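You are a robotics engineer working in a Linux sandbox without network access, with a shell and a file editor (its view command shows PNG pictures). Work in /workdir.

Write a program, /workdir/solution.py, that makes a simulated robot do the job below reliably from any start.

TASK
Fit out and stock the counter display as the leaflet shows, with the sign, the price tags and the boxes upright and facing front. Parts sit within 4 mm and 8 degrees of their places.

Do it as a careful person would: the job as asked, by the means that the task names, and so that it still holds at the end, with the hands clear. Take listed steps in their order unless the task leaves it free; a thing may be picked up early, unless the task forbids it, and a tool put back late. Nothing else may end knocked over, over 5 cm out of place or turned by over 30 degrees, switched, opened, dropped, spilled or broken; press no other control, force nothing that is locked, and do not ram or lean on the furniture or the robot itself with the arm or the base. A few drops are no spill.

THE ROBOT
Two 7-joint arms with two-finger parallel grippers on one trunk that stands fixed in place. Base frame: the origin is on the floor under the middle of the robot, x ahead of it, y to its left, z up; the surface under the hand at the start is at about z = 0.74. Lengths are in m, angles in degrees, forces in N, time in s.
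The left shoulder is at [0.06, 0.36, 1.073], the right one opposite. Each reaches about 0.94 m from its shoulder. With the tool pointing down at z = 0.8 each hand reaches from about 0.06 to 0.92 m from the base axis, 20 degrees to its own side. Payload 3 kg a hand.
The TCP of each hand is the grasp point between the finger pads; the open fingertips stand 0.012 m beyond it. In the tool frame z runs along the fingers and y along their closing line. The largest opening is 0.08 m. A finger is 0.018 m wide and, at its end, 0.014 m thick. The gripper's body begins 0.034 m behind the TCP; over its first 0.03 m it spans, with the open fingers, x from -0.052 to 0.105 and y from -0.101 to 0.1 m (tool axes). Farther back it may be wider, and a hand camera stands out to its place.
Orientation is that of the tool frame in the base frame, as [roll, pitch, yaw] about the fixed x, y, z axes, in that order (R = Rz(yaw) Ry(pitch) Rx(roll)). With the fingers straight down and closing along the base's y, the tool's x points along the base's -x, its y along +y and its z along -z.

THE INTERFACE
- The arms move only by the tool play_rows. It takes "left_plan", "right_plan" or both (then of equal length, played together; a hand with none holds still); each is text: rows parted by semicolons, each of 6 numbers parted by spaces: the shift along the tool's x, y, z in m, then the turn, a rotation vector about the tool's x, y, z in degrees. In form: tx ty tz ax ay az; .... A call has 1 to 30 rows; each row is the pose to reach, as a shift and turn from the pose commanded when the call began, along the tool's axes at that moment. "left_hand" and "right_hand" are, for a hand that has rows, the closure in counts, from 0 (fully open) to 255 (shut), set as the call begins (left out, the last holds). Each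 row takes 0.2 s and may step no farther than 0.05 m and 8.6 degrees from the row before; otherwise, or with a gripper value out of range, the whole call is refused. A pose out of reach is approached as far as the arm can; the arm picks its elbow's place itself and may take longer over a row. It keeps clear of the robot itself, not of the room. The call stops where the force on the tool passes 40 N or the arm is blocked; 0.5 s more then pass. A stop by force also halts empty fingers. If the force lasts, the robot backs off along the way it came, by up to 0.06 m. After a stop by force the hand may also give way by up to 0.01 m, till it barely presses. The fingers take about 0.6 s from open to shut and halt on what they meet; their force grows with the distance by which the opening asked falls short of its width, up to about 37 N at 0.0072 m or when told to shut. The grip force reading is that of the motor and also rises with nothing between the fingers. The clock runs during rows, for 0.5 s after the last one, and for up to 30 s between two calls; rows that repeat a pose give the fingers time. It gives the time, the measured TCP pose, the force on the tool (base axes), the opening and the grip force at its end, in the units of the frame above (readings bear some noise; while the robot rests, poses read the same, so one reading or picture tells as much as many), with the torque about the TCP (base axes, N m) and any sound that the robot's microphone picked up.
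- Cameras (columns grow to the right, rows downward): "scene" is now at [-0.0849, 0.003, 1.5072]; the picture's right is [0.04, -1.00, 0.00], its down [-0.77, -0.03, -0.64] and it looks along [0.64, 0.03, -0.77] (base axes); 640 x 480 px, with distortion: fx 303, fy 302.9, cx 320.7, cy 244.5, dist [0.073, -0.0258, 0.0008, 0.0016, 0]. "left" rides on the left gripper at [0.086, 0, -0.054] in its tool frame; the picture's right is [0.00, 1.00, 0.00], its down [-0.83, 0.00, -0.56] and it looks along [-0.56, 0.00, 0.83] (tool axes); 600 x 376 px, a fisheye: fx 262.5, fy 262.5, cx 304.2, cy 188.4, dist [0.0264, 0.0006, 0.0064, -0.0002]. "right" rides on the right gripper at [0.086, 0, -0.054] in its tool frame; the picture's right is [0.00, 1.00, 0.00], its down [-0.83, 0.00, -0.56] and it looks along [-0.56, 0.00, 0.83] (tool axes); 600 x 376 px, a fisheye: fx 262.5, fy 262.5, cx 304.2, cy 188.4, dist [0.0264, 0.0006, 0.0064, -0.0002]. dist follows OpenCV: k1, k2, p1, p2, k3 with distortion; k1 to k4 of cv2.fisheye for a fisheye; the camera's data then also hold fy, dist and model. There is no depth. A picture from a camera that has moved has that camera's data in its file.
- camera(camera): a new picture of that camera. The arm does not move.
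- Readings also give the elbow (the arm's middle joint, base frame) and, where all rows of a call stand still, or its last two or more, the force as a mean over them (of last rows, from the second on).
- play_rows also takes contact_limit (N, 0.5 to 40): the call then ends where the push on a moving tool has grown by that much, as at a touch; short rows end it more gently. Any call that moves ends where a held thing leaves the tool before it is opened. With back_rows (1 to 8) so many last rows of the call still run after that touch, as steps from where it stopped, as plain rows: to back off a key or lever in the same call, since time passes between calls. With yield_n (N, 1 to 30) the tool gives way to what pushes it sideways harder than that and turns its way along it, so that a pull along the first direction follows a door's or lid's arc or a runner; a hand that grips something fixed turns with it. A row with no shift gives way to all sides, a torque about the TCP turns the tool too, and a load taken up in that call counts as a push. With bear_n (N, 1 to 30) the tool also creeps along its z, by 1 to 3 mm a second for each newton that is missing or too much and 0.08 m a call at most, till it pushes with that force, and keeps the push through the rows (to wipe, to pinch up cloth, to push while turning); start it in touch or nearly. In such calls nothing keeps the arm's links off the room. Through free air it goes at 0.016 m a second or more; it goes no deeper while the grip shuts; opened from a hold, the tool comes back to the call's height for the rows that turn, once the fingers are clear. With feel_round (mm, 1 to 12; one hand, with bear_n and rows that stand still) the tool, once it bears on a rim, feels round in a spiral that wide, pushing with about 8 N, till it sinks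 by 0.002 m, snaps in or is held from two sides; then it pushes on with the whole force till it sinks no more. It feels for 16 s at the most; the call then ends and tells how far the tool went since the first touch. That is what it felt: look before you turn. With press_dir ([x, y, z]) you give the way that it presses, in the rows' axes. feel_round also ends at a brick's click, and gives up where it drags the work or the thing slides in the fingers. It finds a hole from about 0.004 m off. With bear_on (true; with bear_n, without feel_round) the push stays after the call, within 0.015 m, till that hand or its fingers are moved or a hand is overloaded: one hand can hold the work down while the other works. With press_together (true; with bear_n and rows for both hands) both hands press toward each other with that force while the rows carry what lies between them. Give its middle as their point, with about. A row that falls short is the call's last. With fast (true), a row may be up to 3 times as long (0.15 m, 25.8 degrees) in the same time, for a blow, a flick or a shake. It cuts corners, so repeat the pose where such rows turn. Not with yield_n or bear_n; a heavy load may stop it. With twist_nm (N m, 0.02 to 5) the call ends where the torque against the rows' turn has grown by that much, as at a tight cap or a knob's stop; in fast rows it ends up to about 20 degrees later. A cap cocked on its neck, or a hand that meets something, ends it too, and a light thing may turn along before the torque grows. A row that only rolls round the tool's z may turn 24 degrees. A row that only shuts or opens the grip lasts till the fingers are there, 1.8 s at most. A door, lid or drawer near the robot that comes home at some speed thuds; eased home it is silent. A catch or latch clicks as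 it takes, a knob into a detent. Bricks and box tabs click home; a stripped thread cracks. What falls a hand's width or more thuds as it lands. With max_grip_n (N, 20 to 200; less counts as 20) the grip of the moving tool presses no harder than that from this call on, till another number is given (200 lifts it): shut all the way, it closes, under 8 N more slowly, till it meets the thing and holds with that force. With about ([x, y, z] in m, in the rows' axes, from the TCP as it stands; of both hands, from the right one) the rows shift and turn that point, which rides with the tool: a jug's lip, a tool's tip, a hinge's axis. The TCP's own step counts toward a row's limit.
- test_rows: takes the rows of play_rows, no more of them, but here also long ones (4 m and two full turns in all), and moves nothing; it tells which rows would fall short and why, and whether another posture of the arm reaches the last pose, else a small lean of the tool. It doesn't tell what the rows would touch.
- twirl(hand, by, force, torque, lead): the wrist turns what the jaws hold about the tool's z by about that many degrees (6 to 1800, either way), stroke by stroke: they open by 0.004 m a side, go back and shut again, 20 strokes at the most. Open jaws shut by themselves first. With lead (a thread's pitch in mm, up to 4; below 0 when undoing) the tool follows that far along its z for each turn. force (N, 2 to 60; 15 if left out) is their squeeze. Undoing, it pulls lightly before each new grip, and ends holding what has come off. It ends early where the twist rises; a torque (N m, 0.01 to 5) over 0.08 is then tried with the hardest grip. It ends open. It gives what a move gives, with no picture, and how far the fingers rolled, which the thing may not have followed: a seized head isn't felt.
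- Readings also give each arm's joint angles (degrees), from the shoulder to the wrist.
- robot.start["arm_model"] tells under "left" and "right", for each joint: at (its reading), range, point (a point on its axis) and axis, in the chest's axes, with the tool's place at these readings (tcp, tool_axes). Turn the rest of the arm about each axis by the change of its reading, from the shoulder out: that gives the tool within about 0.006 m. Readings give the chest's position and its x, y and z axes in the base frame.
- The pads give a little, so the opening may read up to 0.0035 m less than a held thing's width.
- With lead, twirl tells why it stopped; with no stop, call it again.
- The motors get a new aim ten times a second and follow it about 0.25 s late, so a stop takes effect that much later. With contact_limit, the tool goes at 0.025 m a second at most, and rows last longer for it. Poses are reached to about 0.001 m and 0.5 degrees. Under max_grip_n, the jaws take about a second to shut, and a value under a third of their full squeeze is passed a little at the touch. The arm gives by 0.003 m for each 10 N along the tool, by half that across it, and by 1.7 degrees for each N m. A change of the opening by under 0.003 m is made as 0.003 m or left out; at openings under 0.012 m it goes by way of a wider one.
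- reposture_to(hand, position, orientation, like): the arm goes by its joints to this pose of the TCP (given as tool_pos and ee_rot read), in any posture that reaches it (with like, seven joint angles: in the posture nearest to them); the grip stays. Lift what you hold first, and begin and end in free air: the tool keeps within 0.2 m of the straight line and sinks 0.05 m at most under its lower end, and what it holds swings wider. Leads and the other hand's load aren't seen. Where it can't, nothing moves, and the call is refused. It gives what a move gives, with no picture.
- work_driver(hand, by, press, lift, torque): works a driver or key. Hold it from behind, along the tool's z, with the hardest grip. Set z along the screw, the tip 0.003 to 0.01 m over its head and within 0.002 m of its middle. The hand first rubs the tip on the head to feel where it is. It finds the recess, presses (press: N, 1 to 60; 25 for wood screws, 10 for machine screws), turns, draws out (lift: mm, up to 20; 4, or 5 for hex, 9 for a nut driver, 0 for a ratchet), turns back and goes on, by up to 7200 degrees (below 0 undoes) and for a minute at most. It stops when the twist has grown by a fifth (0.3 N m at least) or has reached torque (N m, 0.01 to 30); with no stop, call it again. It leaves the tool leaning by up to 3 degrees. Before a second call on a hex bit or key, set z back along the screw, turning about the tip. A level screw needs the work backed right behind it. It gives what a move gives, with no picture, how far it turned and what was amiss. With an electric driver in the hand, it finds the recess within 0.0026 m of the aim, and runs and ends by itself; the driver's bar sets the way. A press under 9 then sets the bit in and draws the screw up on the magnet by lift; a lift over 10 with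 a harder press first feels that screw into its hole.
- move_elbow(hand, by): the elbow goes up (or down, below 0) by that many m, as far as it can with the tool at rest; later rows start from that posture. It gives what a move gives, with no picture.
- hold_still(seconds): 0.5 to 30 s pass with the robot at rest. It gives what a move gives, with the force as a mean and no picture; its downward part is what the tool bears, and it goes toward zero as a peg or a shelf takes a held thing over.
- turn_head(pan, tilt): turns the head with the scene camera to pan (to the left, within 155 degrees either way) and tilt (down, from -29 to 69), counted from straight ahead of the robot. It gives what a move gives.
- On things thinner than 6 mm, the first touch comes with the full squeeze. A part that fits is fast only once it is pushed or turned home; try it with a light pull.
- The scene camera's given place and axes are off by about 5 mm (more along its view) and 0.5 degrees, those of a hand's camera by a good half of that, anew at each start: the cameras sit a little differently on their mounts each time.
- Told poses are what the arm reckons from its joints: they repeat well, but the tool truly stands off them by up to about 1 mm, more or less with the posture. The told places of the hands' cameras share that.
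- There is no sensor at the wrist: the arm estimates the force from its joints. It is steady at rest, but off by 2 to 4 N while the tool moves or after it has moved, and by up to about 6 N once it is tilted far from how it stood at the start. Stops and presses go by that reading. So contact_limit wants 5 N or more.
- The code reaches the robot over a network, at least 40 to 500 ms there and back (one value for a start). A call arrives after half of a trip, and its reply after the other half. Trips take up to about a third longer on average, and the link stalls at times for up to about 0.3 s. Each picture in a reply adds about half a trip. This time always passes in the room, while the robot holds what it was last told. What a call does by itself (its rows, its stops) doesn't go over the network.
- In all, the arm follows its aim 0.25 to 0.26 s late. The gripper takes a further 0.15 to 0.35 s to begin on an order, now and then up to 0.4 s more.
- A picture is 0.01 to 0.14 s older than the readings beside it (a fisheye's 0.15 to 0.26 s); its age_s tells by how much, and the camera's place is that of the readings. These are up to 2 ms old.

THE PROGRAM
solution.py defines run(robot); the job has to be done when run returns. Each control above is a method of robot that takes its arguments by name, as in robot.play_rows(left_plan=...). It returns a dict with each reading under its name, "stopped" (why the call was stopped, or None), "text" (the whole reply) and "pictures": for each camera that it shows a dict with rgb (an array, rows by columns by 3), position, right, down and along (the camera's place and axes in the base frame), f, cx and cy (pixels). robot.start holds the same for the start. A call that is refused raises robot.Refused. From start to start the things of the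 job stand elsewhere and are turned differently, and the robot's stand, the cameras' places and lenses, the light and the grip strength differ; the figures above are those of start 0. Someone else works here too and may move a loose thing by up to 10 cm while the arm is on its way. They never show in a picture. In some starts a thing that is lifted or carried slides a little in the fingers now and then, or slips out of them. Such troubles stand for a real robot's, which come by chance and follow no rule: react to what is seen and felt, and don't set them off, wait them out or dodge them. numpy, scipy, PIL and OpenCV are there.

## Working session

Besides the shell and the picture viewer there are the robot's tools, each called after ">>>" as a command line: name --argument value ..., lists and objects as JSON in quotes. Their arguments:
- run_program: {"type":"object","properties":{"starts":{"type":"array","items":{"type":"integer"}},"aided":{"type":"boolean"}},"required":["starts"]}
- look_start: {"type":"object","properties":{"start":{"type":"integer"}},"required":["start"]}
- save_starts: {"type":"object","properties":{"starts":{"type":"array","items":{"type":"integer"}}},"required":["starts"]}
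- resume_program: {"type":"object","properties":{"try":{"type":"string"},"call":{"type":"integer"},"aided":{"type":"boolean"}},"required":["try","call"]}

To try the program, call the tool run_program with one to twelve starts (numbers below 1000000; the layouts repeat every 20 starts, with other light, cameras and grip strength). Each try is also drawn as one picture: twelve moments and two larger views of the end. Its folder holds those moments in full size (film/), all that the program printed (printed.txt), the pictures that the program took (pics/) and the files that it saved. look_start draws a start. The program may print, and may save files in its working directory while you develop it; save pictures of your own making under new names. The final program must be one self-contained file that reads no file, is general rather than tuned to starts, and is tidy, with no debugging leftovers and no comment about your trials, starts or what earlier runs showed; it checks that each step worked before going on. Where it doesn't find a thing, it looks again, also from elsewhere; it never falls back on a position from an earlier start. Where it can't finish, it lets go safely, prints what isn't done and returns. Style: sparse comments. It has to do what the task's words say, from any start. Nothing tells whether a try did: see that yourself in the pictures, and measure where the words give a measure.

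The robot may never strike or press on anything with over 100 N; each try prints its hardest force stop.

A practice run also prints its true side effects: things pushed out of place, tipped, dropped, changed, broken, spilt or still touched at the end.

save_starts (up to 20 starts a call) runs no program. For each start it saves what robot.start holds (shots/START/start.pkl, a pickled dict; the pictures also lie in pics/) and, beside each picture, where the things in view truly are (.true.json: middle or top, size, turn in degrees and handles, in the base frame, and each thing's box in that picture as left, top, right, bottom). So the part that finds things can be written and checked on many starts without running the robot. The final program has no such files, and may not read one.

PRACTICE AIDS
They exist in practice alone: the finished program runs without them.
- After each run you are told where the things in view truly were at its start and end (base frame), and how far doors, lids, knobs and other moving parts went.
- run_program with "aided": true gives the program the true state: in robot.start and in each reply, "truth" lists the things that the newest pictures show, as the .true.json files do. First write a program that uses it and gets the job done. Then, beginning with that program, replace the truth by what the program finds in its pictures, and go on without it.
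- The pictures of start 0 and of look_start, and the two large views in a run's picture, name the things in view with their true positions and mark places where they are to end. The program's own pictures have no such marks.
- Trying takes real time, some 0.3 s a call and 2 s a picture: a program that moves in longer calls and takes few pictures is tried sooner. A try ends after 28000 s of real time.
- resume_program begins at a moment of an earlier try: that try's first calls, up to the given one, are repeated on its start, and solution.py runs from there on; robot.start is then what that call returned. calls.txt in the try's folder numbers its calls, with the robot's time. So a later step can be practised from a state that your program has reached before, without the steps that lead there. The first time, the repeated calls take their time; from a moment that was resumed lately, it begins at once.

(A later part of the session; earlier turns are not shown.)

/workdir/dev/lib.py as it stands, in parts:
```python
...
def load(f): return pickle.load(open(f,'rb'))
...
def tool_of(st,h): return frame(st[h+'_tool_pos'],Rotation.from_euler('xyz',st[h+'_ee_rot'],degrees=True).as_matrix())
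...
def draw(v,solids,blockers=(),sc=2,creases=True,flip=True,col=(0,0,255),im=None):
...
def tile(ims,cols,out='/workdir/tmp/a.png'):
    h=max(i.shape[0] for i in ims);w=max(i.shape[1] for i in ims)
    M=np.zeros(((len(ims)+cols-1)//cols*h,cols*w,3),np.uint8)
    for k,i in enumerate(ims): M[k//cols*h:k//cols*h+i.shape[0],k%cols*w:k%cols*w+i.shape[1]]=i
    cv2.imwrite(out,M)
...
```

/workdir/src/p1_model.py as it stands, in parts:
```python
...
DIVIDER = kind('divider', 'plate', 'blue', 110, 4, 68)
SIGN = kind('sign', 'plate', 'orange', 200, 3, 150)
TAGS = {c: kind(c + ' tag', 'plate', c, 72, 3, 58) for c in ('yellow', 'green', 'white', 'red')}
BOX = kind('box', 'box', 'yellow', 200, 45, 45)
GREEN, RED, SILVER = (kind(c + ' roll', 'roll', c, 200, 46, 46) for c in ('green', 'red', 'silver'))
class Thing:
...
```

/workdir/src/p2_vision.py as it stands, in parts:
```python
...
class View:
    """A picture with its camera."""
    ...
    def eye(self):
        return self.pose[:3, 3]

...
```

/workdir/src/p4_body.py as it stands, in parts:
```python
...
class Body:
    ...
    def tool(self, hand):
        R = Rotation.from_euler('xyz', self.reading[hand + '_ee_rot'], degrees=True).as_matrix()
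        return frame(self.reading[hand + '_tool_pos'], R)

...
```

```bash
cd /workdir; cat src/p4_body.py src/p5_job.py; cat dev/hooks.py dev/lib.py
```

```text
# ---------------------------------------------------------------- moving and looking

class Setback(Exception):
    """A step went wrong; another attempt may still succeed."""


def twist(T):
    """The tool's turn about the vertical, in degrees from DOWN."""
    M = T @ DOWN
    return np.arctan2(M[1, 0] - M[0, 1], M[0, 0] + M[1, 1]) / DEG


def paced(path, stride, swing=7 * DEG):
    """Poses along a path, a stride or a swing apart at most, easing in and out."""
    steps = [offset(A, B) for A, B in zip(path, path[1:])]
    effort = np.cumsum([0] + [max(norm(d[:3]) / stride, norm(d[3:]) / swing) + 1e-9 for d in steps])
    if effort[-1] > 3 and stride > 0.01:
        shares = np.r_[0.3, 0.7, np.ones(int(np.ceil(effort[-1])) - 2), 0.7, 0.3]
    else:
        shares = np.ones(int(np.ceil(effort[-1])))
    marks = np.interp(np.cumsum(shares) / shares.sum() * effort[-1], effort, np.arange(len(path)))
    return [path[k] @ nudge(steps[k] * (m - k)) for m, k in zip(marks, np.minimum(marks.astype(int), len(steps) - 1))]


class Body:
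    """The robot's controls in terms of poses."""

    def __init__(self, robot):
        self.robot, self.reading = robot, robot.start
        self.chains = {hand: Chain(robot.start, hand) for hand in HANDS}
        self.mounts = {hand: np.eye(4) for hand in HANDS}
        self.whites = {}
        self.lenses = {hand: self.view(robot.start['pictures'][hand], hand) for hand in HANDS}

    def tool(self, hand):
        R = Rotation.from_euler('xyz', self.reading[hand + '_ee_rot'], degrees=True).as_matrix()
        return frame(self.reading[hand + '_tool_pos'], R)

    def opening(self, hand):
        return self.reading[hand + '_opening']

    def view(self, picture, camera):
        if camera == 'scene':
            return View(picture)
        return View(picture, self.mounts[camera], self.whites.get(camera), camera, self.tool(camera), self.opening(camera))

    def look(self, camera):
        reply = self.robot.camera(camera=camera)
        self.reading = {**self.reading, **reply}
        return self.view(reply['pictures'][camera], camera)

    def play(self, hand, poses, opening=None, rest=2, **options):
        """Goes through the poses and rests; tells why the move was stopped, or None."""
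        poses = list(poses) + [poses[-1]] * rest
        if opening is not None:
            options[hand + '_hand'] = int(round(255 * np.clip(1 - opening / OPEN, 0, 1)))
        for chunk in np.array_split(poses, int(np.ceil(len(poses) / 22))):
            rows = [offset(self.tool(hand), T) / [1, 1, 1, DEG, DEG, DEG] for T in chunk]
            options[hand + '_plan'] = '; '.join(' '.join(f'{x:.5f}' for x in row) for row in rows)
            self.reading = self.robot.play_rows(**options)
            if self.reading['stopped']:
                break
        return self.reading['stopped']

    def line(self, hand, *poses, stride=0.04, **options):
        return self.play(hand, paced([self.tool(hand), *poses], stride), **options)

    def settle(self, hand, pose):
        for _ in range(3):
            error = offset(self.tool(hand), pose)
            if norm(error[:3]) < 0.35 * MM and norm(error[3:]) < 0.2 * DEG:
                break
            if self.line(hand, pose, stride=0.01):
                raise Setback('stopped: ' + self.reading['stopped'])

    def feel(self, hand, pose, limit, stride=2.5 * MM):
        """Creeps toward pose until a touch; tells how far short it stopped."""
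        self.line(hand, pose, stride=stride, rest=1, contact_limit=limit)
        return norm(self.tool(hand)[:3, 3] - pose[:3, 3])

    def grip(self, hand, opening):
        self.play(hand, [self.tool(hand)], opening, rest=5)

    def route(self, hand, goal, obstacles, load):
        """A path to goal by way of the joints, no higher than the obstacles ask."""
        chain, start, best = self.chains[hand], self.tool(hand), None
        for height in (0, 0.9, 0.95, 1.0, 1.05, 1.1, 1.15, 1.2):
            ups = [raised(T, max(height - T[2, 3], 0)) for T in (start, goal)]
            stops = chain.solve(np.array([start, blend(start, ups[0], 0.5), *ups, blend(goal, ups[1], 0.5), goal]))[0]
            q = np.concatenate([np.linspace(a, b, int(abs(b - a).max() / (2 * DEG)) + 2) for a, b in zip(stops, stops[1:])])
            path = chain.forward(q)[0]
            gap = clearance(path, hand_solids(self.opening(hand)), obstacles)
            if load:
                gap = np.minimum(gap, clearance(path @ load.pose, [load._replace(pose=np.eye(4))], obstacles))
            gone = np.cumsum(np.r_[0, norm(np.diff(path[:, :3, 3], axis=0), axis=1)])
            wanted = np.minimum(np.minimum(gap[0] + 0.15 * gone, gap[-1] + 0.15 * (gone[-1] - gone)), 0.025)
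            lack = (wanted - gap).max()
            if best is None or lack < best[0] - 1 * MM:
                best = lack, [start, *path[1:-1], goal], gap.min() - min(gap[0], gap[-1], 0)
            if lack < 2 * MM:
                break
        if best[2] < -1 * MM:
            raise Setback('no free way')
        return best[1]

    def travel(self, hand, goal, obstacles, load=None):
        """Moves through free air, holding load (a solid in the tool's frame) if there is one."""
        if self.play(hand, paced(self.route(hand, goal, obstacles, load), 0.042)):
            raise Setback('stopped: ' + self.reading['stopped'])

    def untwist(self, hand):
        """Brings a drifted elbow back up; call it in free air."""
        chain, tool = self.chains[hand], self.tool(hand)
        q = chain.solve(tool[None])[0]
        joints = np.array(self.reading[hand + '_joint angles'])
        if abs(joints[2]) > 25:
            angles = Rotation.from_matrix(tool[:3, :3]).as_euler('xyz', degrees=True)
            try:
                self.reading = self.robot.reposture_to(hand=hand, position=tool[:3, 3].tolist(),
                                                       orientation=angles.tolist(), like=(q[0] / DEG).tolist())
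            except self.robot.Refused:
                pass

    def vantages(self, hand, centre, points, distance, yaw, asides, obstacles):
        """Tool poses from which the hand's camera sees the points, as (cost, pose), best first."""
        poses, costs = [], []
        for dyaw, tilt, slant, aside, far in product([0, 180] + both([25, 50, 90, 135]), (0, 15, -15, -30),
                                                     (23, 35), asides, (1, 1.3)):
            T = turn('z', yaw + dyaw) @ turn('y', tilt) @ DOWN
            ray = unit(np.array([-np.sin(slant * DEG), aside, np.cos(slant * DEG)]))
            poses.append(shift(*centre) @ T @ shift(*(-far * distance * ray - CAMERA[:3, 3])))
            costs.append(abs(dyaw) / 60 + abs(tilt) / 20 + (slant - 23) / 20 + 3 * (far - 1) + 0.5 * asides.index(aside))
        poses = np.array(poses)
        costs = costs + self.chains[hand].strain(poses) + tightness(clearance(poses, hand_solids(OPEN), obstacles), 50, 20)
        lens, found = self.lenses[hand], []
        for k in np.argsort(costs)[:40]:
            if costs[k] < min([RULED_OUT] + [cost for cost, _ in found]):
                lens.pose = poses[k] @ CAMERA
                found.append((costs[k] + 10 * (1 - lens.shows(points, obstacles).mean()), poses[k]))
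        return sorted(found, key=lambda f: f[0])


# ---------------------------------------------------------------- the job

PARK = {'left': shift(0.32, 0.62, 1.15) @ DOWN, 'right': shift(0.32, -0.62, 1.15) @ DOWN}
TABLE_TOP = block(0, 2000, -1500, 1500, 700, 748)


def rim_points(thing):
    a, b, c = np.array(thing.kind.half) / MM
    return apply(thing.pose, grid(np.linspace(-a, a, 5), both([b + 1]), [c + 1 if thing.kind.form != 'roll' else 12]))


def overlap(a, b):
    return clearance(a.pose[None], [Solid(np.eye(4), np.array(a.kind.half) * [0.9, 0.6, 0.6])], [b.solid])[0] < 0


class Job:
    def __init__(self, robot):
        self.body = Body(robot)
        self.steps = leaflet_steps()
        self.display = None
        self.fixtures = [TABLE_TOP]
        self.stock, self.done = [], {}

    # ---- what is where

    def things(self):
        return self.stock + list(self.done.values())

    def obstacles(self, but=None):
        return self.fixtures + [t.solid for t in self.things() if t is not but]

    def blockers(self, thing):
        return self.obstacles(thing) + (holder(thing) if thing.kind.form == 'plate' else [])

    def wanted(self, kind):
        return sum(p.kind == kind and p.name not in self.done for p in self.steps)

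    def park(self, hand):
        if norm(self.body.tool(hand)[:3, 3] - PARK[hand][:3, 3]) > 0.02:
            self.body.travel(hand, PARK[hand], self.obstacles())
            self.body.untwist(hand)

    def go(self, hand, pose, held=None, grip=None):
        self.park(HANDS[1 - HANDS.index(hand)])
        load = held and held.solid._replace(pose=inv(grip))
        self.body.travel(hand, pose, self.obstacles(held), load)

    def look_at(self, centre, points, distance, hands=HANDS, yaw=0, asides=(0,)):
        choices = [(cost + 2 * norm(centre - self.body.chains[hand].points[0]), hand, pose) for hand in hands
                   for cost, pose in self.body.vantages(hand, centre, points, distance, yaw, asides, self.obstacles())]
        if not choices:
            raise Setback('no place to look from')
        _, hand, pose = min(choices, key=lambda c: c[0])
        self.go(hand, pose)
        self.body.untwist(hand)
        return self.body.look(hand)

    def look_closely(self, thing, hand, yaw):
        """A picture of one thing from above and, unless it is a roll, a little from its front."""
        front = np.sign((turn('z', yaw) @ DOWN)[:3, 1] @ thing.pose[:3, 1]) or 1
        aside = {'plate': 0.4, 'box': 0.3, 'roll': 0}[thing.kind.form] * front
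        top = raised(thing.pose, thing.kind.half[2] * 0.7)[:3, 3]
        distance = 0.155 + 0.7 * thing.kind.half[0]
        return self.look_at(top, rim_points(thing), distance, [hand], yaw, (aside, -aside) if aside else (0, -0.2, 0.2))

    def survey(self):
        for hand in HANDS:
            self.body.travel(hand, PARK[hand], self.obstacles())
        scene = self.body.look('scene')
        self.fixtures += [s for _, pose in spot_leaflet(scene)[:1] for s in placed(pose, [LEAFLET._replace(half=LEAFLET.half + 0.015)])]
        glimpses = {k: spot(scene, k, (0.55, 0, footing(k)), 0.8, 4 * MM) for k in (SIGN, DIVIDER, BOX, SILVER, RED, GREEN)}
        self.stock = [Thing(k, pose) for k, found in glimpses.items() for _, pose in found[:self.wanted(k)]]
        self.measure_display(spot_display(scene)[0][1])
        for kinds in ((RED,), (GREEN,), (SILVER,), (BOX,), (SIGN, DIVIDER, *TAGS.values())):
            rough = [t for t in self.stock if t.kind in kinds]
            centre = np.mean([t.pose[:3, 3] for t in rough], 0)
            if SIGN in kinds:
                centre = centre - [0.03, 0, 0.02]
            view = self.look_at(centre, np.concatenate([rim_points(t) for t in rough]), 0.33)
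            self.stock = [t for t in self.stock if t not in rough]
            for kind in kinds:
                self.stock += self.detect(view, kind, centre, 0.28)[:self.wanted(kind)]
        dev('survey', self)  #DEV

    def measure_display(self, rough):
        solids = placed(rough, DISPLAY)
        points = apply(rough, grid((-220, -110, 0, 110, 220), (-150, 0, 150), [120]))
        self.fixtures += solids
        views = []
        for hand, yaws in (('left', (20, -45, -110)), ('right', (-20, 45, 110))):
            views += [self.look_at(apply(rough, (0, 0, 0.05)), points, 0.31, [hand], yaw) for yaw in yaws]
            self.body.whites[hand] = np.median([v.white for v in views[-3:]], 0)
        fit, self.body.mounts = calibrate(views, spot_display(views[1], rough)[0][1], [t.solid for t in self.stock])
        dev('calibrated', self, fit)  #DEV
        self.display = fit.pose
        self.fixtures = self.fixtures[:-len(solids)] + placed(fit.pose, DISPLAY)

    def detect(self, view, kind, centre, extent):
        """The things of this kind in a picture that aren't known yet, surest first."""
        found = []
        for score, pose in spot(view, kind, (*centre[:2], footing(kind)), extent, 2 * MM):
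            thing = Thing(kind, pose)
            if not any(overlap(thing, other) for other in self.things()):
                fit = fit_thing([view], thing, self.blockers(thing), spread(10, 10, 0.3, 0, 0, 5), (5, 4, 3, 2, 2), kind == BOX)
                if fit.support > 0.55 and fit.count > 15:
                    thing.pose = fit.pose
                    if thing.pose[0, 1] < 0 if kind.form == 'plate' else thing.pose[0, 0] < 0:
                        thing.pose = thing.pose @ turn('z', 180)
                    found.append((score * fit.support, thing))
        return [thing for _, thing in sorted(found, key=lambda f: -f[0])]

    # ---- one part

    def pick(self, grasp):
        body, hand, thing = self.body, grasp.hand, grasp.thing
        view = self.look_closely(thing, hand, twist(thing.pose @ grasp.pick))
        fit = fit_thing([view], thing, self.blockers(thing), spread(5, 5, 0.3, 0, 0, 3), creases=thing.kind == BOX)
        dev('pre', self, view, thing, fit)  #DEV
        if fit.support < 0.55:
            self.stock.remove(thing)
            self.stock += self.detect(view, thing.kind, thing.pose[:3, 3], 0.2)[:1]
            raise Setback('it has moved')
        thing.pose = fit.pose
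        tool = thing.pose @ grasp.pick
        body.grip(hand, grasp.wide)
        reach = thing.kind.half[2] - grasp.pick[2, 3] + 30 * MM
        above = raised(tool, reach) if thing.kind.form != 'roll' else tool @ shift(z=-reach)
        self.go(hand, above)
        body.settle(hand, above)
        view = body.look(hand)
        dev('near', self, view, thing)  #DEV
        if body.feel(hand, tool, 7, 4 * MM) > 3 * MM:
            body.line(hand, above)
            raise Setback('the fingers met something')
        body.settle(hand, tool)
        body.grip(hand, 0)
        grip = inv(thing.pose) @ body.tool(hand)
        grip[1, 3] = grasp.pick[1, 3]
        view = body.look(hand)
        dev('gripped', self, view, thing, grip)  #DEV
        if body.line(hand, raised(body.tool(hand), lift_height(thing.kind) + 8 * MM), stride=0.01):
            raise Setback('stopped')
        view = body.look(hand)
        dev('lifted', self, view, thing, grip)  #DEV
        return grasp.grip @ inv(grasp.pick) @ grip

    def put(self, grasp, grip):
        body, hand, thing = self.body, grasp.hand, grasp.thing
        tool = grasp.release @ grip
        above = raised(tool, lift_height(thing.kind) + 8 * MM - (0 if thing.kind.form == 'plate' else 10 * MM))
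        self.go(hand, above, thing, grip)
        body.settle(hand, above)
        view = body.look(hand)
        dev('hover', self, view, thing, grip)  #DEV
        plate = thing.kind.form == 'plate'
        short = body.feel(hand, raised(tool, -(2.5 if plate else 1) * MM), 10 if plate else 7)
        dev('down', self, hand, thing, short)  #DEV
        body.grip(hand, grasp.slack)
        dev('open', self, hand, thing)  #DEV
        back = body.tool(hand)
        body.line(hand, back @ shift(z=-0.03) if thing.kind.form == 'roll' else raised(back, 0.035), stride=0.008)

    def do(self, place):
        goal = self.display @ place.pose
        grasp = choose_grasp(self.body.chains, [t for t in self.stock if t.kind == place.kind], goal, self.obstacles)
        if not grasp:
            raise Setback('no grasp')
        dev('grasp', self, place, grasp)  #DEV
        thing = grasp.thing
        self.put(grasp, self.pick(grasp))
        thing.pose = goal
        self.stock.remove(thing)
        self.done[place.name] = thing
        self.body.grip(grasp.hand, OPEN)
        view = self.look_closely(thing, grasp.hand, twist(self.body.tool(grasp.hand)))
        fit = fit_thing([view], thing, self.blockers(thing), spread(4, 4, 1, 0, 1, 3), creases=thing.kind == BOX)
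        dev('post', self, view, thing, fit)  #DEV

    def work(self):
        self.survey()
        for place in self.steps:
            for _ in range(3):
                try:
                    self.do(place)
                    break
                except Setback as setback:
                    print(f'{place.name}: {setback}')
            else:
                break
        for hand in HANDS:
            self.park(hand)


def run(robot):
    Job(robot).work()


# ================= dev hooks
import pickle, time, traceback
LOG = open('log.txt', 'w'); REC = []; STATE = {'n': 0, 'truth': None, 'pic': None, 'calls': 0}
NAMES = {'sign': 'header sign', 'divider': 'shelf divider', 'box': 'mini cling film box', 'silver roll': 'mini cling film roll', 'red roll': 'snack bag roll'}
def log(*a): LOG.write(' '.join(str(x) for x in a) + '\n'); LOG.flush()
def fmt(v, d=1): return '[' + ' '.join('%.*f' % (d, x) for x in v) + ']'
UN = np.array([MM] * 3 + [DEG] * 3)
def vs_truth(kind, pose):
    name = NAMES.get(kind.name, kind.name.replace(' tag', ' price tag'))
    c = [t for t in STATE['truth'] or [] if t['name'] == name]
    if not c: return ''
    t = min(c, key=lambda t: norm(np.array(t['centre']) - pose[:3, 3])); e = apply(inv(level(pose)), t['centre']) / MM
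    if norm(e) > 130: return ''
    return 'true%s y%.0f t%s' % (fmt(e), (t['yaw'] - heading(pose) + 90) % 180 - 90, t['tilt'])
class Spy:
    def __init__(s, r): s.r = r; s.start = r.start; s.Refused = r.Refused; STATE['truth'] = r.start.get('truth')
    def __getattr__(s, name):
        f = getattr(s.r, name)
        def call(**kw):
            STATE['calls'] += 1
            try: r = f(**kw)
            except s.r.Refused as e: log('REFUSED', name, e); raise
            if r.get('truth'): STATE['truth'] = r['truth']
            if name == 'camera':
                STATE['n'] += 1; p = dict(r['pictures'][kw['camera']]); ok, png = cv2.imencode('.png', p.pop('rgb')); p['png'] = png
                p['state'] = {k: v for k, v in r.items() if k not in ('pictures', 'text')}; p['camera'] = kw['camera']
                pickle.dump(p, open('p%03d.pkl' % STATE['n'], 'wb'))
            elif name != 'test_rows':
                h = kw.get('hand') or ('left' if 'left_plan' in kw else 'right')
                REC.append((STATE['calls'], name, {k: v for k, v in kw.items()}, {k: v for k, v in r.items() if k != 'pictures'}))
                if name != 'play_rows': log('   #%d' % STATE['calls'], name, h, r.get(h + '_joint angles'))
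                if r['stopped'] and 'contact_limit' not in kw: log('   #%d STOP' % STATE['calls'], r['stopped'][:150])
                extra = [l for l in r['text'].split('\n') if 'sound' in l.lower() or 'heard' in l.lower()]
                if extra: log('   #%d' % STATE['calls'], extra)
            return r
        return call
EV = []
def dev(what, job, *a):
    b = job.body; n = STATE['n']; ev = dict(what=what, pic=n, call=STATE['calls'], mounts=dict(b.mounts), whites=dict(b.whites), display=job.display,
        things=[(t.kind.name, t.pose.copy()) for t in job.things()], truth=STATE['truth'])
    for x in a:
        if isinstance(x, Thing): ev['kind'] = x.kind.name; ev['pose'] = x.pose.copy(); ev['index'] = job.things().index(x) if x in job.things() else None
        elif isinstance(x, Fit): ev['fit'] = tuple(x)
        elif isinstance(x, np.ndarray) and x.shape == (4, 4): ev['grip'] = x.copy()
    EV.append(ev); pre = '  %s p%d #%d' % (what, n, STATE['calls'])
    if what == 'calibrated':
        t = [t for t in STATE['truth'] or [] if t['name'] == 'counter display']
        log(pre, '%.2f' % a[0].support, fmt(a[0].pose[:3, 3] / MM), '%.1f' % heading(a[0].pose), t and (t[0]['centre'], t[0]['yaw']))
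    elif what == 'survey': log(pre, len(job.stock), '; '.join(t.kind.name[:3] + vs_truth(t.kind, t.pose)[4:-3] for t in job.stock))
    elif what == 'grasp':
        g = a[1]; z = g.grip[:3, 2]
        log('%s: %s c%.1f s%.0f cam%+d ln%.0f rl%.0f rel%s t=%.0f' % (a[0].name, g.hand[0], g.cost, g.grip[0, 3] / MM, np.sign(g.grip[0, 0]), np.arcsin(z[0]) / DEG, np.arctan2(z[1], -z[2]) / DEG, fmt(offset(job.display @ a[0].pose, g.release)[1:3] / MM, 0), b.reading['t']))
    elif what in ('pre', 'post'):
        v, t, f = a; log(pre, 'sup%.2f' % f.support, fmt(offset(t.pose, f.pose) / UN), vs_truth(t.kind, f.pose))
    elif what in ('gripped', 'lifted', 'hover'):
        v, t, g = a[:3]; h = v.hand; T = b.tool(h) @ inv(g)
        log(pre, 'op%.1f' % (b.opening(h) / MM), 'F' + fmt(b.reading[h + '_ft_force']), vs_truth(t.kind, T), *(['fit%.2f/%d' % (a[3].support, a[3].count), fmt(offset(T, a[3].pose) / UN)] if len(a) > 3 else []))
    elif what == 'down': log(pre, 'short%.1f' % (a[2] / MM), 'F' + fmt(b.reading[a[0] + '_ft_force']), (b.reading['stopped'] or '')[:30], 'q' + fmt(b.reading[a[0] + '_joint angles'], 0))
    elif what == 'note': log(pre, *[x for x in a if isinstance(x, (str, int, float))])
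_run = run
def run(robot):
    t0 = time.time()
    try: _run(Spy(robot))
    except Exception: log(traceback.format_exc()); print(traceback.format_exc()[-600:])
    pickle.dump((EV, REC), open('ev.pkl', 'wb')); log('real %.0f s cpu %.0f' % (time.time() - t0, time.process_time()))
import sys,pickle,glob,time
for f in sorted(glob.glob('/workdir/src/p*.py')): exec(compile(open(f).read(),f,'exec'))
np.set_printoptions(precision=2,suppress=True,linewidth=170)
def load(f): return pickle.load(open(f,'rb'))
def tpose(t): return shift(*t['centre'])@turn('z',t['yaw'])
def tool_of(st,h): return frame(st[h+'_tool_pos'],Rotation.from_euler('xyz',st[h+'_ee_rot'],degrees=True).as_matrix())
def hand_of(name): return 'right' if name in('red','green','dr0','dr1','dr2','rackr') else 'left'
def dview(n,name,mounts=None):
    p=load(f'/workdir/data/{n}/{name}.pkl')
    if name=='scene': return View(p)
    h=hand_of(name); return View(p,mounts[h] if mounts else np.eye(4),None,h,View(p,white=np.ones(3)).told@inv(CAMERA),p['state'][h+'_opening'])
KN={'header sign':SIGN,'shelf divider':DIVIDER,'mini cling film box':BOX,'mini cling film roll':SILVER,'snack bag roll':RED,**{c+' price tag':k for c,k in TAGS.items()}}
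def truth(n): return load(f'/workdir/data/{n}/start.pkl')['truth']
def tdisp(TT):
    t=[t for t in TT if t['name']=='counter display'][0]; T=tpose(t); T[2,3]=TABLE; return T
def draw(v,solids,blockers=(),sc=2,creases=True,flip=True,col=(0,0,255),im=None):
    if im is None:
        im=(np.clip(v.rgb*(0.6+0.4*v.usable[...,None])*190,0,255)).astype(np.uint8)[:,:,::-1]
        im=cv2.resize(im,None,fx=sc,fy=sc,interpolation=cv2.INTER_CUBIC)
    for s in solids:
        P=outline(s,v.eye,creases)[0]
        if len(P):
            for u in (v.project(P[~hidden(P,v.eye,blockers)])+0.5)*sc-0.5:
                if abs(u).max()<5000: cv2.circle(im,(int(round(u[0])),int(round(u[1]))),1,col,-1)
    return np.ascontiguousarray(im[::-1,::-1]) if flip and v.fisheye else im
def tile(ims,cols,out='/workdir/tmp/a.png'):
    h=max(i.shape[0] for i in ims);w=max(i.shape[1] for i in ims)
    M=np.zeros(((len(ims)+cols-1)//cols*h,cols*w,3),np.uint8)
    for k,i in enumerate(ims): M[k//cols*h:k//cols*h+i.shape[0],k%cols*w:k%cols*w+i.shape[1]]=i
    cv2.imwrite(out,M)
def crop(v,solids,P,w=60,h=40,sc=5,more=()):
    im=draw(v,solids,sc=sc,flip=False); im=draw(v,more,sc=sc,flip=False,col=(0,255,0),im=im); u=v.project(np.array([P]))[0]*sc
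    im=np.pad(im,((900,900),(900,900),(0,0))); x,y=int(u[0])+900,int(u[1])+900
    return np.ascontiguousarray(im[y-h*sc:y+h*sc,x-w*sc:x+w*sc][::-1,::-1])
```

```bash
cd /workdir; ls runs/010_start13 | head -30; cat runs/010_start13/log.txt | cut -c1-200
```

```text
calls.txt
ev.pkl
film
film.png
log.txt
p001.pkl
p002.pkl
p003.pkl
p004.pkl
p005.pkl
p006.pkl
p007.pkl
p008.pkl
p009.pkl
p010.pkl
p011.pkl
p012.pkl
p013.pkl
p014.pkl
p015.pkl
p016.pkl
p017.pkl
p018.pkl
p019.pkl
p020.pkl
p021.pkl
p022.pkl
p023.pkl
p024.pkl
p025.pkl
   #5 reposture_to left [45.7, -2.5, 1.5, 122.4, -16.9, 55.3, 76.2]
  calibrated p7 #19 0.76 [598.9 37.8 739.3] -87.0 ([0.599, 0.038, 0.797], -87.0)
  survey p12 #31 20 red[1.0 -0.8 0.2] y0 ; red[-1.2 87.7 0.2] y4 ; red; gre; gre; gre; sil[0.8 0.2 0.2] y-0 ; sil[0.8 0.3 0.2] y-0 ; sil[0.9 0.8 0.2] y-0 ; box[-0.6 0.6 -0.3] y-0; box[-1.1 0.7 -0.3] y
upper divider: r c1.4 s4 cam-1 ln0 rl0 rel[0 0] t=67
   #33 reposture_to left [-46.0, -34.9, 1.1, 140.1, 0.4, 74.8, -45.6]
  pre p13 #35 sup1.00 [-1.4 -1.0 -0.0 0.0 -0.0 -0.7] true[0.5 0.0 0.0] y-0 t0
  gripped p15 #47 op3.5 F[-0.4 -0.4 2.6] true[0.5 0.4 0.0] y-0 t0
  lifted p16 #49 op3.5 F[1.0 0.2 1.0] true[1.3 0.5 0.4] y-0 t0
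  hover p17 #55 op3.5 F[-0.5 -0.6 1.1] true[-0.6 -0.7 0.6] y-0 t0
  down p17 #56 short2.2 F[0.8 -0.2 4.7]  q[19 48 20 78 -17 58 38]
  post p18 #61 sup1.00 [-1.1 1.2 -0.2 0.0 0.1 0.1] true[0.5 -0.9 0.6] y-0 t0
lower divider: l c1.7 s2 cam-1 ln0 rl0 rel[-0 0] t=123
   #65 reposture_to left [23.5, -9.2, 2.1, 154.9, 0.9, 34.0, -65.8]
  pre p19 #66 sup0.91 [-2.5 2.6 -0.0 -0.0 0.0 1.2] true[-1.5 -0.2 0.0] y-0 t0
  gripped p21 #78 op3.5 F[2.1 1.5 0.1] true[-1.5 0.0 0.0] y-0 t0
  lifted p22 #80 op3.5 F[-0.2 -0.9 1.2] true[-1.5 -0.2 0.0] y-0 t0
  hover p23 #86 op3.5 F[-1.2 1.7 0.2] true[-0.8 0.2 -0.4] y0 t0
  down p23 #87 short2.6 F[0.1 2.0 4.3]  q[22 28 12 123 -12 30 46]
  post p24 #92 sup1.00 [0.5 -0.4 -0.3 0.0 0.1 0.1] true[-1.5 0.5 0.2] y-0 t0
sign: l c1.1 s-25 cam-1 ln-0 rl0 rel[0 -0] t=179
  pre p25 #94 sup0.99 [-0.1 -0.5 -0.0 0.0 0.0 -0.2] true[-0.6 -1.6 0.1] y-0 t0
  gripped p27 #106 op2.5 F[-0.3 -0.8 0.0] true[-0.6 -0.8 0.1] y-0 t0
  lifted p28 #108 op2.5 F[-0.9 -1.4 -2.0] true[-0.2 0.1 0.4] y-0 t0
  hover p29 #113 op2.5 F[-0.3 1.1 0.3] true[0.2 -0.4 0.2] y0 t0
  down p29 #114 short3.2 F[0.6 0.5 3.9]  q[17 42 9 73 -6 66 -61]
  post p30 #119 sup1.00 [1.2 1.2 0.1 0.0 0.1 0.1] true[-0.8 -1.2 0.7] y-0 t0
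yellow tag: l c1.1 s-1 cam-1 ln0 rl0 rel[0 0] t=226
   #121 reposture_to left [72.7, 13.9, -1.1, 128.5, 0.2, 37.6, -17.6]
  pre p31 #122 sup0.85 [0.7 -0.6 -0.0 0.0 0.0 -0.4] true[-1.1 -0.8 0.0] y-0 t0
  gripped p33 #134 op2.5 F[-0.5 -0.5 -0.2] true[-1.1 -0.6 0.0] y-0 t0
  lifted p34 #136 op2.5 F[-0.1 1.1 -3.4] true[-1.1 -0.7 -0.1] y-0 t0
  hover p35 #141 op2.5 F[0.4 0.2 -0.3] true[-0.2 -0.6 0.5] y-0 t0
  down p35 #142 short2.2 F[-2.4 0.7 6.2]  q[37 24 -15 122 12 36 -74]
  post p36 #147 sup0.96 [0.5 0.3 -0.2 -0.0 0.1 -0.2] true[-1.3 -0.6 -0.1] y0 t0
green tag: r c1.0 s0 cam+1 ln-0 rl0 rel[-0 -0] t=272
   #149 reposture_to left [-45.7, -35.1, 0.5, 140.2, 0.4, 74.8, -45.5]
   #152 reposture_to right [66.5, 7.1, 3.2, 138.5, -0.7, 34.2, -20.0]
  pre p37 #153 sup0.99 [-1.0 -0.8 -0.0 0.0 -0.0 -0.3] true[0.1 -0.6 0.0] y0 t0
  gripped p39 #159 op2.5 F[-1.1 0.3 1.3] true[0.1 0.4 0.0] y0 t0
  lifted p40 #161 op2.3 F[0.6 -1.3 0.4] true[0.8 0.6 0.1] y0 t0
  hover p41 #166 op2.3 F[-0.3 -0.4 -1.0] true[1.5 0.5 0.1] y-0 t0
  down p41 #167 short15.9 F[-1.4 -0.6 0.7] stopped in row 13 (right hand) q[36 28 -8 112 6 41 -69]
  post p42 #172 sup0.92 [-1.0 0.2 -0.3 0.0 -0.3 -0.3] true[1.5 -1.2 0.1] y0 t0
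white tag: l c0.9 s-0 cam-1 ln0 rl0 rel[0 0] t=318
   #174 reposture_to right [-45.7, -35.3, 0.4, 140.9, 0.4, 74.4, -45.5]
   #177 reposture_to left [53.8, -0.9, 13.3, 149.0, 0.9, 31.5, -23.2]
  pre p43 #178 sup0.97 [0.3 0.5 -0.0 0.0 0.0 -0.1] true[-1.1 -1.2 0.0] y-0 t0
  gripped p45 #190 op2.5 F[-1.8 1.7 0.7] true[-0.1 -0.4 0.0] y-0 t0
  lifted p46 #192 op2.5 F[-0.2 1.5 -0.3] true[-0.7 -0.1 -0.4] y-0 t0
  hover p47 #197 op2.5 F[0.4 0.5 0.7] true[-0.7 -0.4 -0.3] y0 t0
  down p47 #198 short1.5 F[-1.9 -1.0 5.2]  q[32 18 -2 147 3 15 -60]
  post p48 #203 sup0.90 [-0.4 -0.2 -0.2 -0.0 0.3 0.3] true[-0.1 -0.4 -0.9] y-0 t0
red tag: r c1.2 s0 cam+1 ln-0 rl0 rel[0 0] t=373
   #205 reposture_to left [-46.0, -35.1, 0.7, 140.6, 0.4, 74.3, -45.5]
   #208 reposture_to right [73.6, 21.7, -0.1, 115.9, 0.2, 42.4, -16.4]
  pre p49 #209 sup0.97 [-0.7 0.1 -0.0 0.0 -0.0 0.2] true[0.2 -0.4 0.0] y-0 t0
  gripped p51 #221 op2.3 F[-1.6 -0.8 -0.3] true[0.2 0.5 0.0] y-0 t0
  lifted p52 #223 op2.3 F[0.5 -0.9 0.1] true[0.7 0.3 -0.9] y-0 t0
  hover p53 #228 op2.3 F[0.0 0.0 -0.3] true[0.7 0.4 -0.2] y1 t0
  down p53 #229 short16.2 F[-1.1 -2.3 1.5] stopped in row 12 (right hand) q[45 20 -9 139 9 21 -65]
  post p54 #234 sup0.97 [-0.6 -0.3 -0.4 -0.0 -0.0 -0.2] true[0.5 0.0 -0.7] y0 t0
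box, back: l c1.8 s-40 cam-1 ln0 rl0 rel[0 0] t=427
   #236 reposture_to right [-46.0, -34.4, 1.2, 139.8, 0.6, 74.6, -45.6]
  pre p55 #238 sup0.98 [-0.4 0.4 -0.0 -0.0 0.0 -0.0] true[-1.1 -0.2 -0.3] y0 t0
  gripped p57 #250 op44.9 F[0.1 1.1 1.0] true[-1.1 -0.4 -0.3] y0 t0
  lifted p58 #252 op44.9 F[-1.2 0.3 -1.3] true[-0.6 0.3 0.5] y0 t0
  hover p59 #258 op44.9 F[0.2 0.7 -1.5] true[-0.8 0.2 0.4] y-0 t0
  down p59 #259 short1.2 F[0.4 -0.7 2.3]  q[-12 38 30 102 -24 47 -58]
   #264 reposture_to left [19.3, 14.4, 0.7, 109.4, -0.1, 56.4, -67.2]
  post p60 #265 sup0.90 [1.2 1.1 -0.2 0.0 -0.7 -0.5] true[-1.6 -1.4 0.0] y0 t0
box, front: l c4.8 s-33 cam-1 ln0 rl0 rel[0 0] t=482
  pre p61 #267 sup0.97 [0.1 0.7 0.0 -0.0 -0.0 0.1] true[-0.7 -0.2 -0.3] y-0 t0
  gripped p63 #279 op44.9 F[0.1 1.8 -0.7] true[-0.7 0.5 -0.3] y-0 t0
  lifted p64 #281 op44.9 F[-2.3 1.4 -1.1] true[-1.0 0.2 0.5] y-0 t0
  hover p65 #287 op44.9 F[0.4 -1.9 -1.3] true[-0.6 -0.3 0.6] y0 t0
  down p65 #288 short1.0 F[0.6 -1.5 0.5]  q[20 26 -3 116 3 38 -72]
  post p66 #293 sup0.95 [-0.1 1.2 -0.1 -0.0 -0.4 0.2] true[-0.4 -0.5 -0.0] y-0 t0
box, top back: l c1.3 s-33 cam-1 ln0 rl0 rel[0 0] t=528
  pre p67 #295 sup0.98 [-0.1 0.3 0.1 -0.0 -0.0 -0.1] true[-0.4 0.0 -0.4] y0 t0
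  gripped p69 #307 op44.9 F[-0.1 -1.5 2.6] true[-0.4 0.1 -0.4] y0 t0
  lifted p70 #309 op44.9 F[-1.4 0.3 -2.4] true[-0.5 -0.0 0.6] y0 t0
  hover p71 #315 op44.9 F[-0.2 -1.5 -1.4] true[-0.4 0.1 0.5] y-0 t0
  down p71 #316 short1.4 F[-1.0 -0.9 0.9]  q[19 30 -4 102 3 48 -73]
  post p72 #321 sup0.88 [-0.8 1.0 0.2 0.0 -0.9 -0.0] true[1.5 -0.3 -0.3] y0 t0
box, top front: l c5.3 s-85 cam-1 ln0 rl0 rel[0 0] t=573
  pre p73 #323 sup0.99 [-0.4 0.4 0.0 0.0 -0.0 -0.1] true[-0.7 0.3 -0.3] y-0 t0
  gripped p75 #335 op44.9 F[-2.9 -0.4 1.6] true[-0.7 0.4 -0.3] y1 t0
  lifted p76 #337 op44.9 F[-0.5 -0.7 -1.1] true[-0.8 0.3 0.0] y1 t0
  hover p77 #343 op44.9 F[-0.4 -0.3 -1.4] true[-0.0 0.3 -0.4] y0 t0
  down p77 #344 short1.2 F[-0.9 -0.3 2.0]  q[26 19 -15 119 7 43 -80]
  post p78 #349 sup0.97 [-0.7 1.0 -0.1 -0.0 -0.4 -0.2] true[0.1 -1.3 -0.1] y0 t0
green roll, back: r c1.5 s39 cam+1 ln0 rl0 rel[0 0] t=620
   #351 reposture_to left [-45.9, -34.4, 0.5, 140.0, 0.8, 74.8, -45.9]
   #353 reposture_to right [3.6, 19.3, 0.2, 113.6, 0.2, 47.0, -0.7]
  pre p79 #354 sup0.87 [2.2 -0.2 -0.1 -0.0 0.0 -0.1] 
  gripped p81 #366 op42.3 F[-0.2 -0.8 0.9] 
  lifted p82 #368 op42.3 F[-0.5 -1.3 -1.4] 
  hover p83 #374 op42.3 F[-0.3 -0.7 -1.9] 
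  down p83 #375 short1.4 F[-0.1 -0.5 -0.2]  q[11 42 12 91 -11 48 -66]
  post p84 #380 sup0.78 [1.1 1.0 -0.6 0.0 -0.2 -0.5] 
green roll, front: r c3.0 s49 cam+1 ln0 rl-0 rel[-3 3] t=676
  pre p85 #382 sup0.93 [-6.8 0.1 -0.1 -0.0 0.0 0.1] 
  gripped p87 #394 op42.3 F[-0.5 -1.4 0.3] 
  lifted p88 #396 op42.3 F[-0.9 -0.8 -2.3] 
  hover p89 #402 op42.3 F[-0.4 -0.7 -1.1] 
  down p89 #403 short0.6 F[0.2 -0.6 -1.7]  q[12 32 11 107 -10 42 -65]
  post p90 #408 sup0.72 [3.1 -0.2 0.4 0.0 1.0 0.2] 
green roll, top: r c1.5 s34 cam+1 ln0 rl-1 rel[-0 0] t=724
  pre p91 #410 sup0.81 [2.5 0.9 -0.1 0.0 0.0 0.1] 
  gripped p93 #422 op42.3 F[-0.4 -1.8 0.0] 
  lifted p94 #424 op42.3 F[-0.3 -1.9 -2.3] 
  hover p95 #430 op42.3 F[-0.3 -1.2 -2.0] 
  down p95 #431 short0.5 F[-0.3 -0.2 -1.3]  q[14 34 9 98 -7 48 -66]
  post p96 #436 sup0.69 [0.2 -0.6 -0.9 0.0 -1.4 -0.8] 
red roll, back: l c5.7 s69 cam+1 ln-2 rl28 rel[-6 8] t=770
   #440 reposture_to left [59.0, 44.3, 0.5, 72.6, 0.2, 62.9, 63.8]
  pre p97 #441 sup0.82 [2.8 -1.2 -0.0 0.0 0.0 0.1] true[-1.7 0.4 0.2] y0 t75
  gripped p99 #453 op41.6 F[-0.6 2.1 0.4] true[-1.8 0.0 0.2] y0 t74
  lifted p100 #455 op41.6 F[0.3 1.7 -0.9] true[-1.6 -0.3 0.4] y0 t74
  hover p101 #462 op41.6 F[-0.9 -2.0 0.9] true[1.0 -0.2 0.4] y-0 t46
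  down p101 #463 short0.4 F[0.1 -1.9 -0.1]  q[31 48 20 94 -66 39 -170]
   #468 reposture_to left [38.9, 27.5, 2.2, 97.4, -1.0, 55.3, -175.1]
  post p102 #469 sup0.84 [0.4 -0.7 -1.2 0.0 -1.4 0.6] true[0.8 -0.1 1.1] y-1 t61
red roll, front: r c3.1 s50 cam+1 ln-0 rl10 rel[-3 3] t=838
   #474 reposture_to right [-6.4, -13.3, -2.0, 156.1, -0.3, 37.2, -189.0]
  pre p103 #475 sup0.81 [1.6 1.0 -0.0 0.0 0.0 -0.0] 
  gripped p105 #487 op41.6 F[-0.2 -2.1 -1.4] 
  lifted p106 #489 op41.6 F[-0.1 -0.6 -2.3] 
  hover p107 #495 op41.6 F[0.2 -1.6 -1.5] true[1.3 64.9 -28.5] y-0 t61
  down p107 #496 short1.1 F[-0.2 -1.7 0.0]  q[14 23 8 140 -40 10 -33]
   #501 reposture_to right [25.4, 4.5, 7.0, 131.4, -1.1, 44.5, -60.1]
  post p108 #502 sup0.82 [-1.6 0.3 -0.7 0.0 -0.4 -0.4] true[2.4 60.9 0.7] y0 t61
silver roll, back: r c7.9 s-77 cam-1 ln-0 rl36 rel[-4 10] t=900
  pre p109 #504 sup0.87 [-2.3 0.8 -0.0 0.0 0.0 -0.0] true[3.2 0.0 0.2] y-0 t75
  gripped p111 #516 op45.5 F[0.0 -1.1 -0.3] true[3.2 -0.2 0.2] y-0 t74
  lifted p112 #518 op45.5 F[-0.3 -1.1 -2.8] true[2.9 -0.6 0.5] y-0 t74
  hover p113 #525 op45.5 F[-1.0 -1.4 -1.9] true[2.9 0.3 0.3] y0 t44
  down p113 #526 short1.5 F[-2.4 -1.8 2.3]  q[43 52 12 86 -70 36 -168]
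  post p114 #533 sup0.86 [0.6 0.5 -0.4 -0.0 -0.1 -0.0] true[2.4 0.3 0.4] y0 t54
silver roll, front: l c3.4 s-50 cam-1 ln0 rl7 rel[-5 5] t=964
   #536 reposture_to right [-45.7, -35.3, 0.6, 140.6, 0.3, 74.3, -45.4]
   #539 reposture_to left [-13.6, -19.4, 0.1, 162.1, -0.2, 37.1, -170.7]
  pre p115 #540 sup0.84 [0.3 -0.0 -0.0 0.0 -0.0 -0.0] true[0.5 0.3 0.2] y-0 t45
  gripped p117 #552 op45.5 F[-1.5 -0.3 1.1] true[0.5 -0.1 0.2] y-0 t45
  lifted p118 #554 op45.5 F[-0.3 -1.0 -2.7] true[1.0 -0.4 0.2] y-0 t45
  hover p119 #559 op45.5 F[1.2 -0.8 -1.5] true[-0.2 0.2 -0.4] y0 t56
  down p119 #560 short0.6 F[3.0 -1.9 0.2]  q[6 19 10 147 -35 10 -37]
   #565 reposture_to left [19.3, -2.0, 7.0, 139.7, 0.8, 42.3, -61.3]
  post p120 #566 sup0.78 [0.8 0.5 -0.6 -0.0 1.4 0.3] true[-1.1 -0.6 0.6] y-0 t45
red roll, top: r c2.3 s24 cam+1 ln-0 rl11 rel[0 6] t=1025
  pre p121 #569 sup0.78 [2.6 0.3 -0.0 -0.0 0.0 -0.0] 
  gripped p123 #581 op41.6 F[-1.0 -2.6 -1.1] 
  lifted p124 #583 op41.6 F[-0.2 -1.9 -1.8] 
  hover p125 #589 op41.6 F[0.4 -0.4 -2.8] true[1.5 31.0 -65.7] y0 t61
  down p125 #590 short0.4 F[-1.0 -1.4 -1.2]  q[-1 24 26 133 -43 20 -31]
   #595 reposture_to right [30.8, 5.3, -0.1, 124.5, -0.1, 50.0, -62.4]
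  post p126 #596 sup0.85 [0.6 -0.5 -0.9 0.0 -1.3 -0.3] true[0.5 31.7 -33.1] y0 t64
silver roll, top: l c3.6 s-25 cam-1 ln0 rl14 rel[-6 7] t=1076
   #598 reposture_to right [-46.0, -34.9, 0.9, 140.1, 0.5, 74.7, -45.6]
  pre p127 #600 sup0.85 [3.0 -0.2 -0.0 0.0 0.0 -0.1] true[-2.2 0.3 0.2] y-0 t90
  gripped p129 #610 op45.5 F[-1.2 -0.5 2.8] true[-2.2 0.3 0.2] y-0 t90
  lifted p130 #612 op45.5 F[-0.3 0.8 -2.2] true[-1.8 -0.6 0.7] y-0 t90
  hover p131 #618 op45.5 F[0.8 0.1 -0.9] true[-2.0 0.0 0.2] y0 t75
  down p131 #619 short0.4 F[1.2 0.8 -0.9]  q[24 16 -4 145 -32 8 -36]
  post p132 #624 sup0.73 [-1.0 1.1 -0.6 0.0 1.5 0.2] true[-0.7 -1.1 0.6] y-0 t83
real 619 s cpu 70
```

View /workdir/runs/010_start13/film.png

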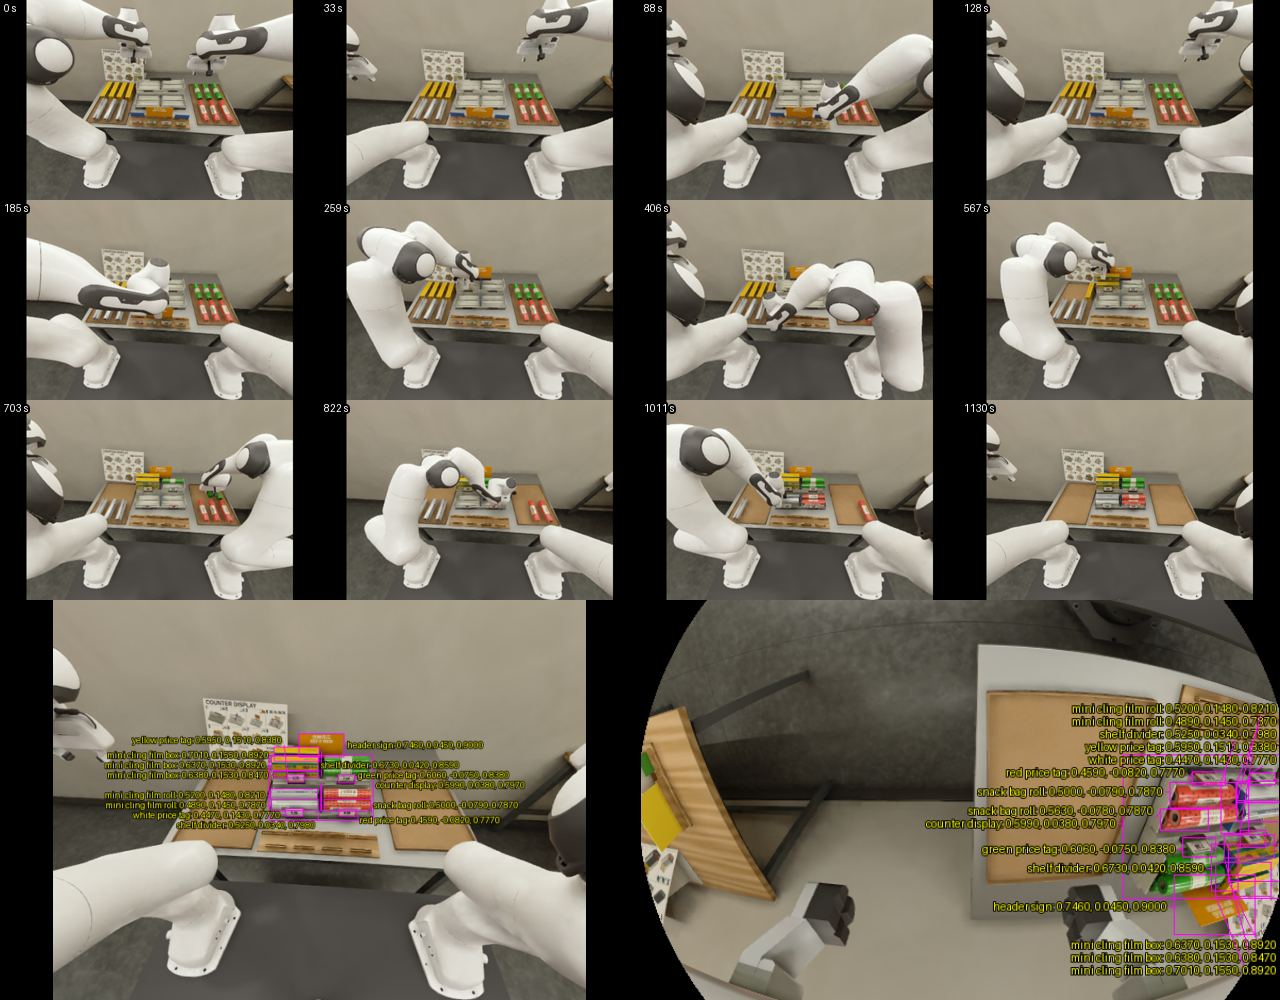

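```bash
cd /workdir; cat >> dev/lib.py <<'EOF'
def rview(run,n,ev=None):
    p=load(f'{run}/p{n:03d}.pkl'); p['rgb']=cv2.imdecode(p['png'],1); h=p['camera']
    if h=='scene': return View(p)
    st=p['state']; return View(p,ev['mounts'][h] if ev else np.eye(4),ev['whites'].get(h) if ev else None,h,tool_of(st,h),st[h+'_opening'])
KINDS={k.name:k for k in [DIVIDER,SIGN,BOX,GREEN,RED,SILVER,*TAGS.values()]}
def evs(run): return load(f'{run}/ev.pkl')[0]
EOF
cat > tmp/u1.py <<'EOF'
exec(open('/workdir/dev/lib.py').read())
run='runs/010_start13'; E=evs(run); ims=[]
sel=[e for e in E if e['what']=='hover']
for i in (0,2,3,4,7,10,11,14,16):
    e=sel[i]; v=rview(run,e['pic'],e); t=Thing(KINDS[e['kind']],v.tool@inv(e['grip']))
    ims.append(draw(v,[t.solid],sc=1)[:,20:-20])
tile(ims,3)
EOF
python3 tmp/u1.py
```

```text
Traceback (most recent call last):
  File "/workdir/tmp/u1.py", line 5, in <module>
    e=sel[i]; v=rview(run,e['pic'],e); t=Thing(KINDS[e['kind']],v.tool@inv(e['grip']))
                ~~~~~^^^^^^^^^^^^^^^^
  File "<string>", line 38, in rview
  File "<string>", line 6, in tool_of
KeyError: 'right_tool_pos'
```

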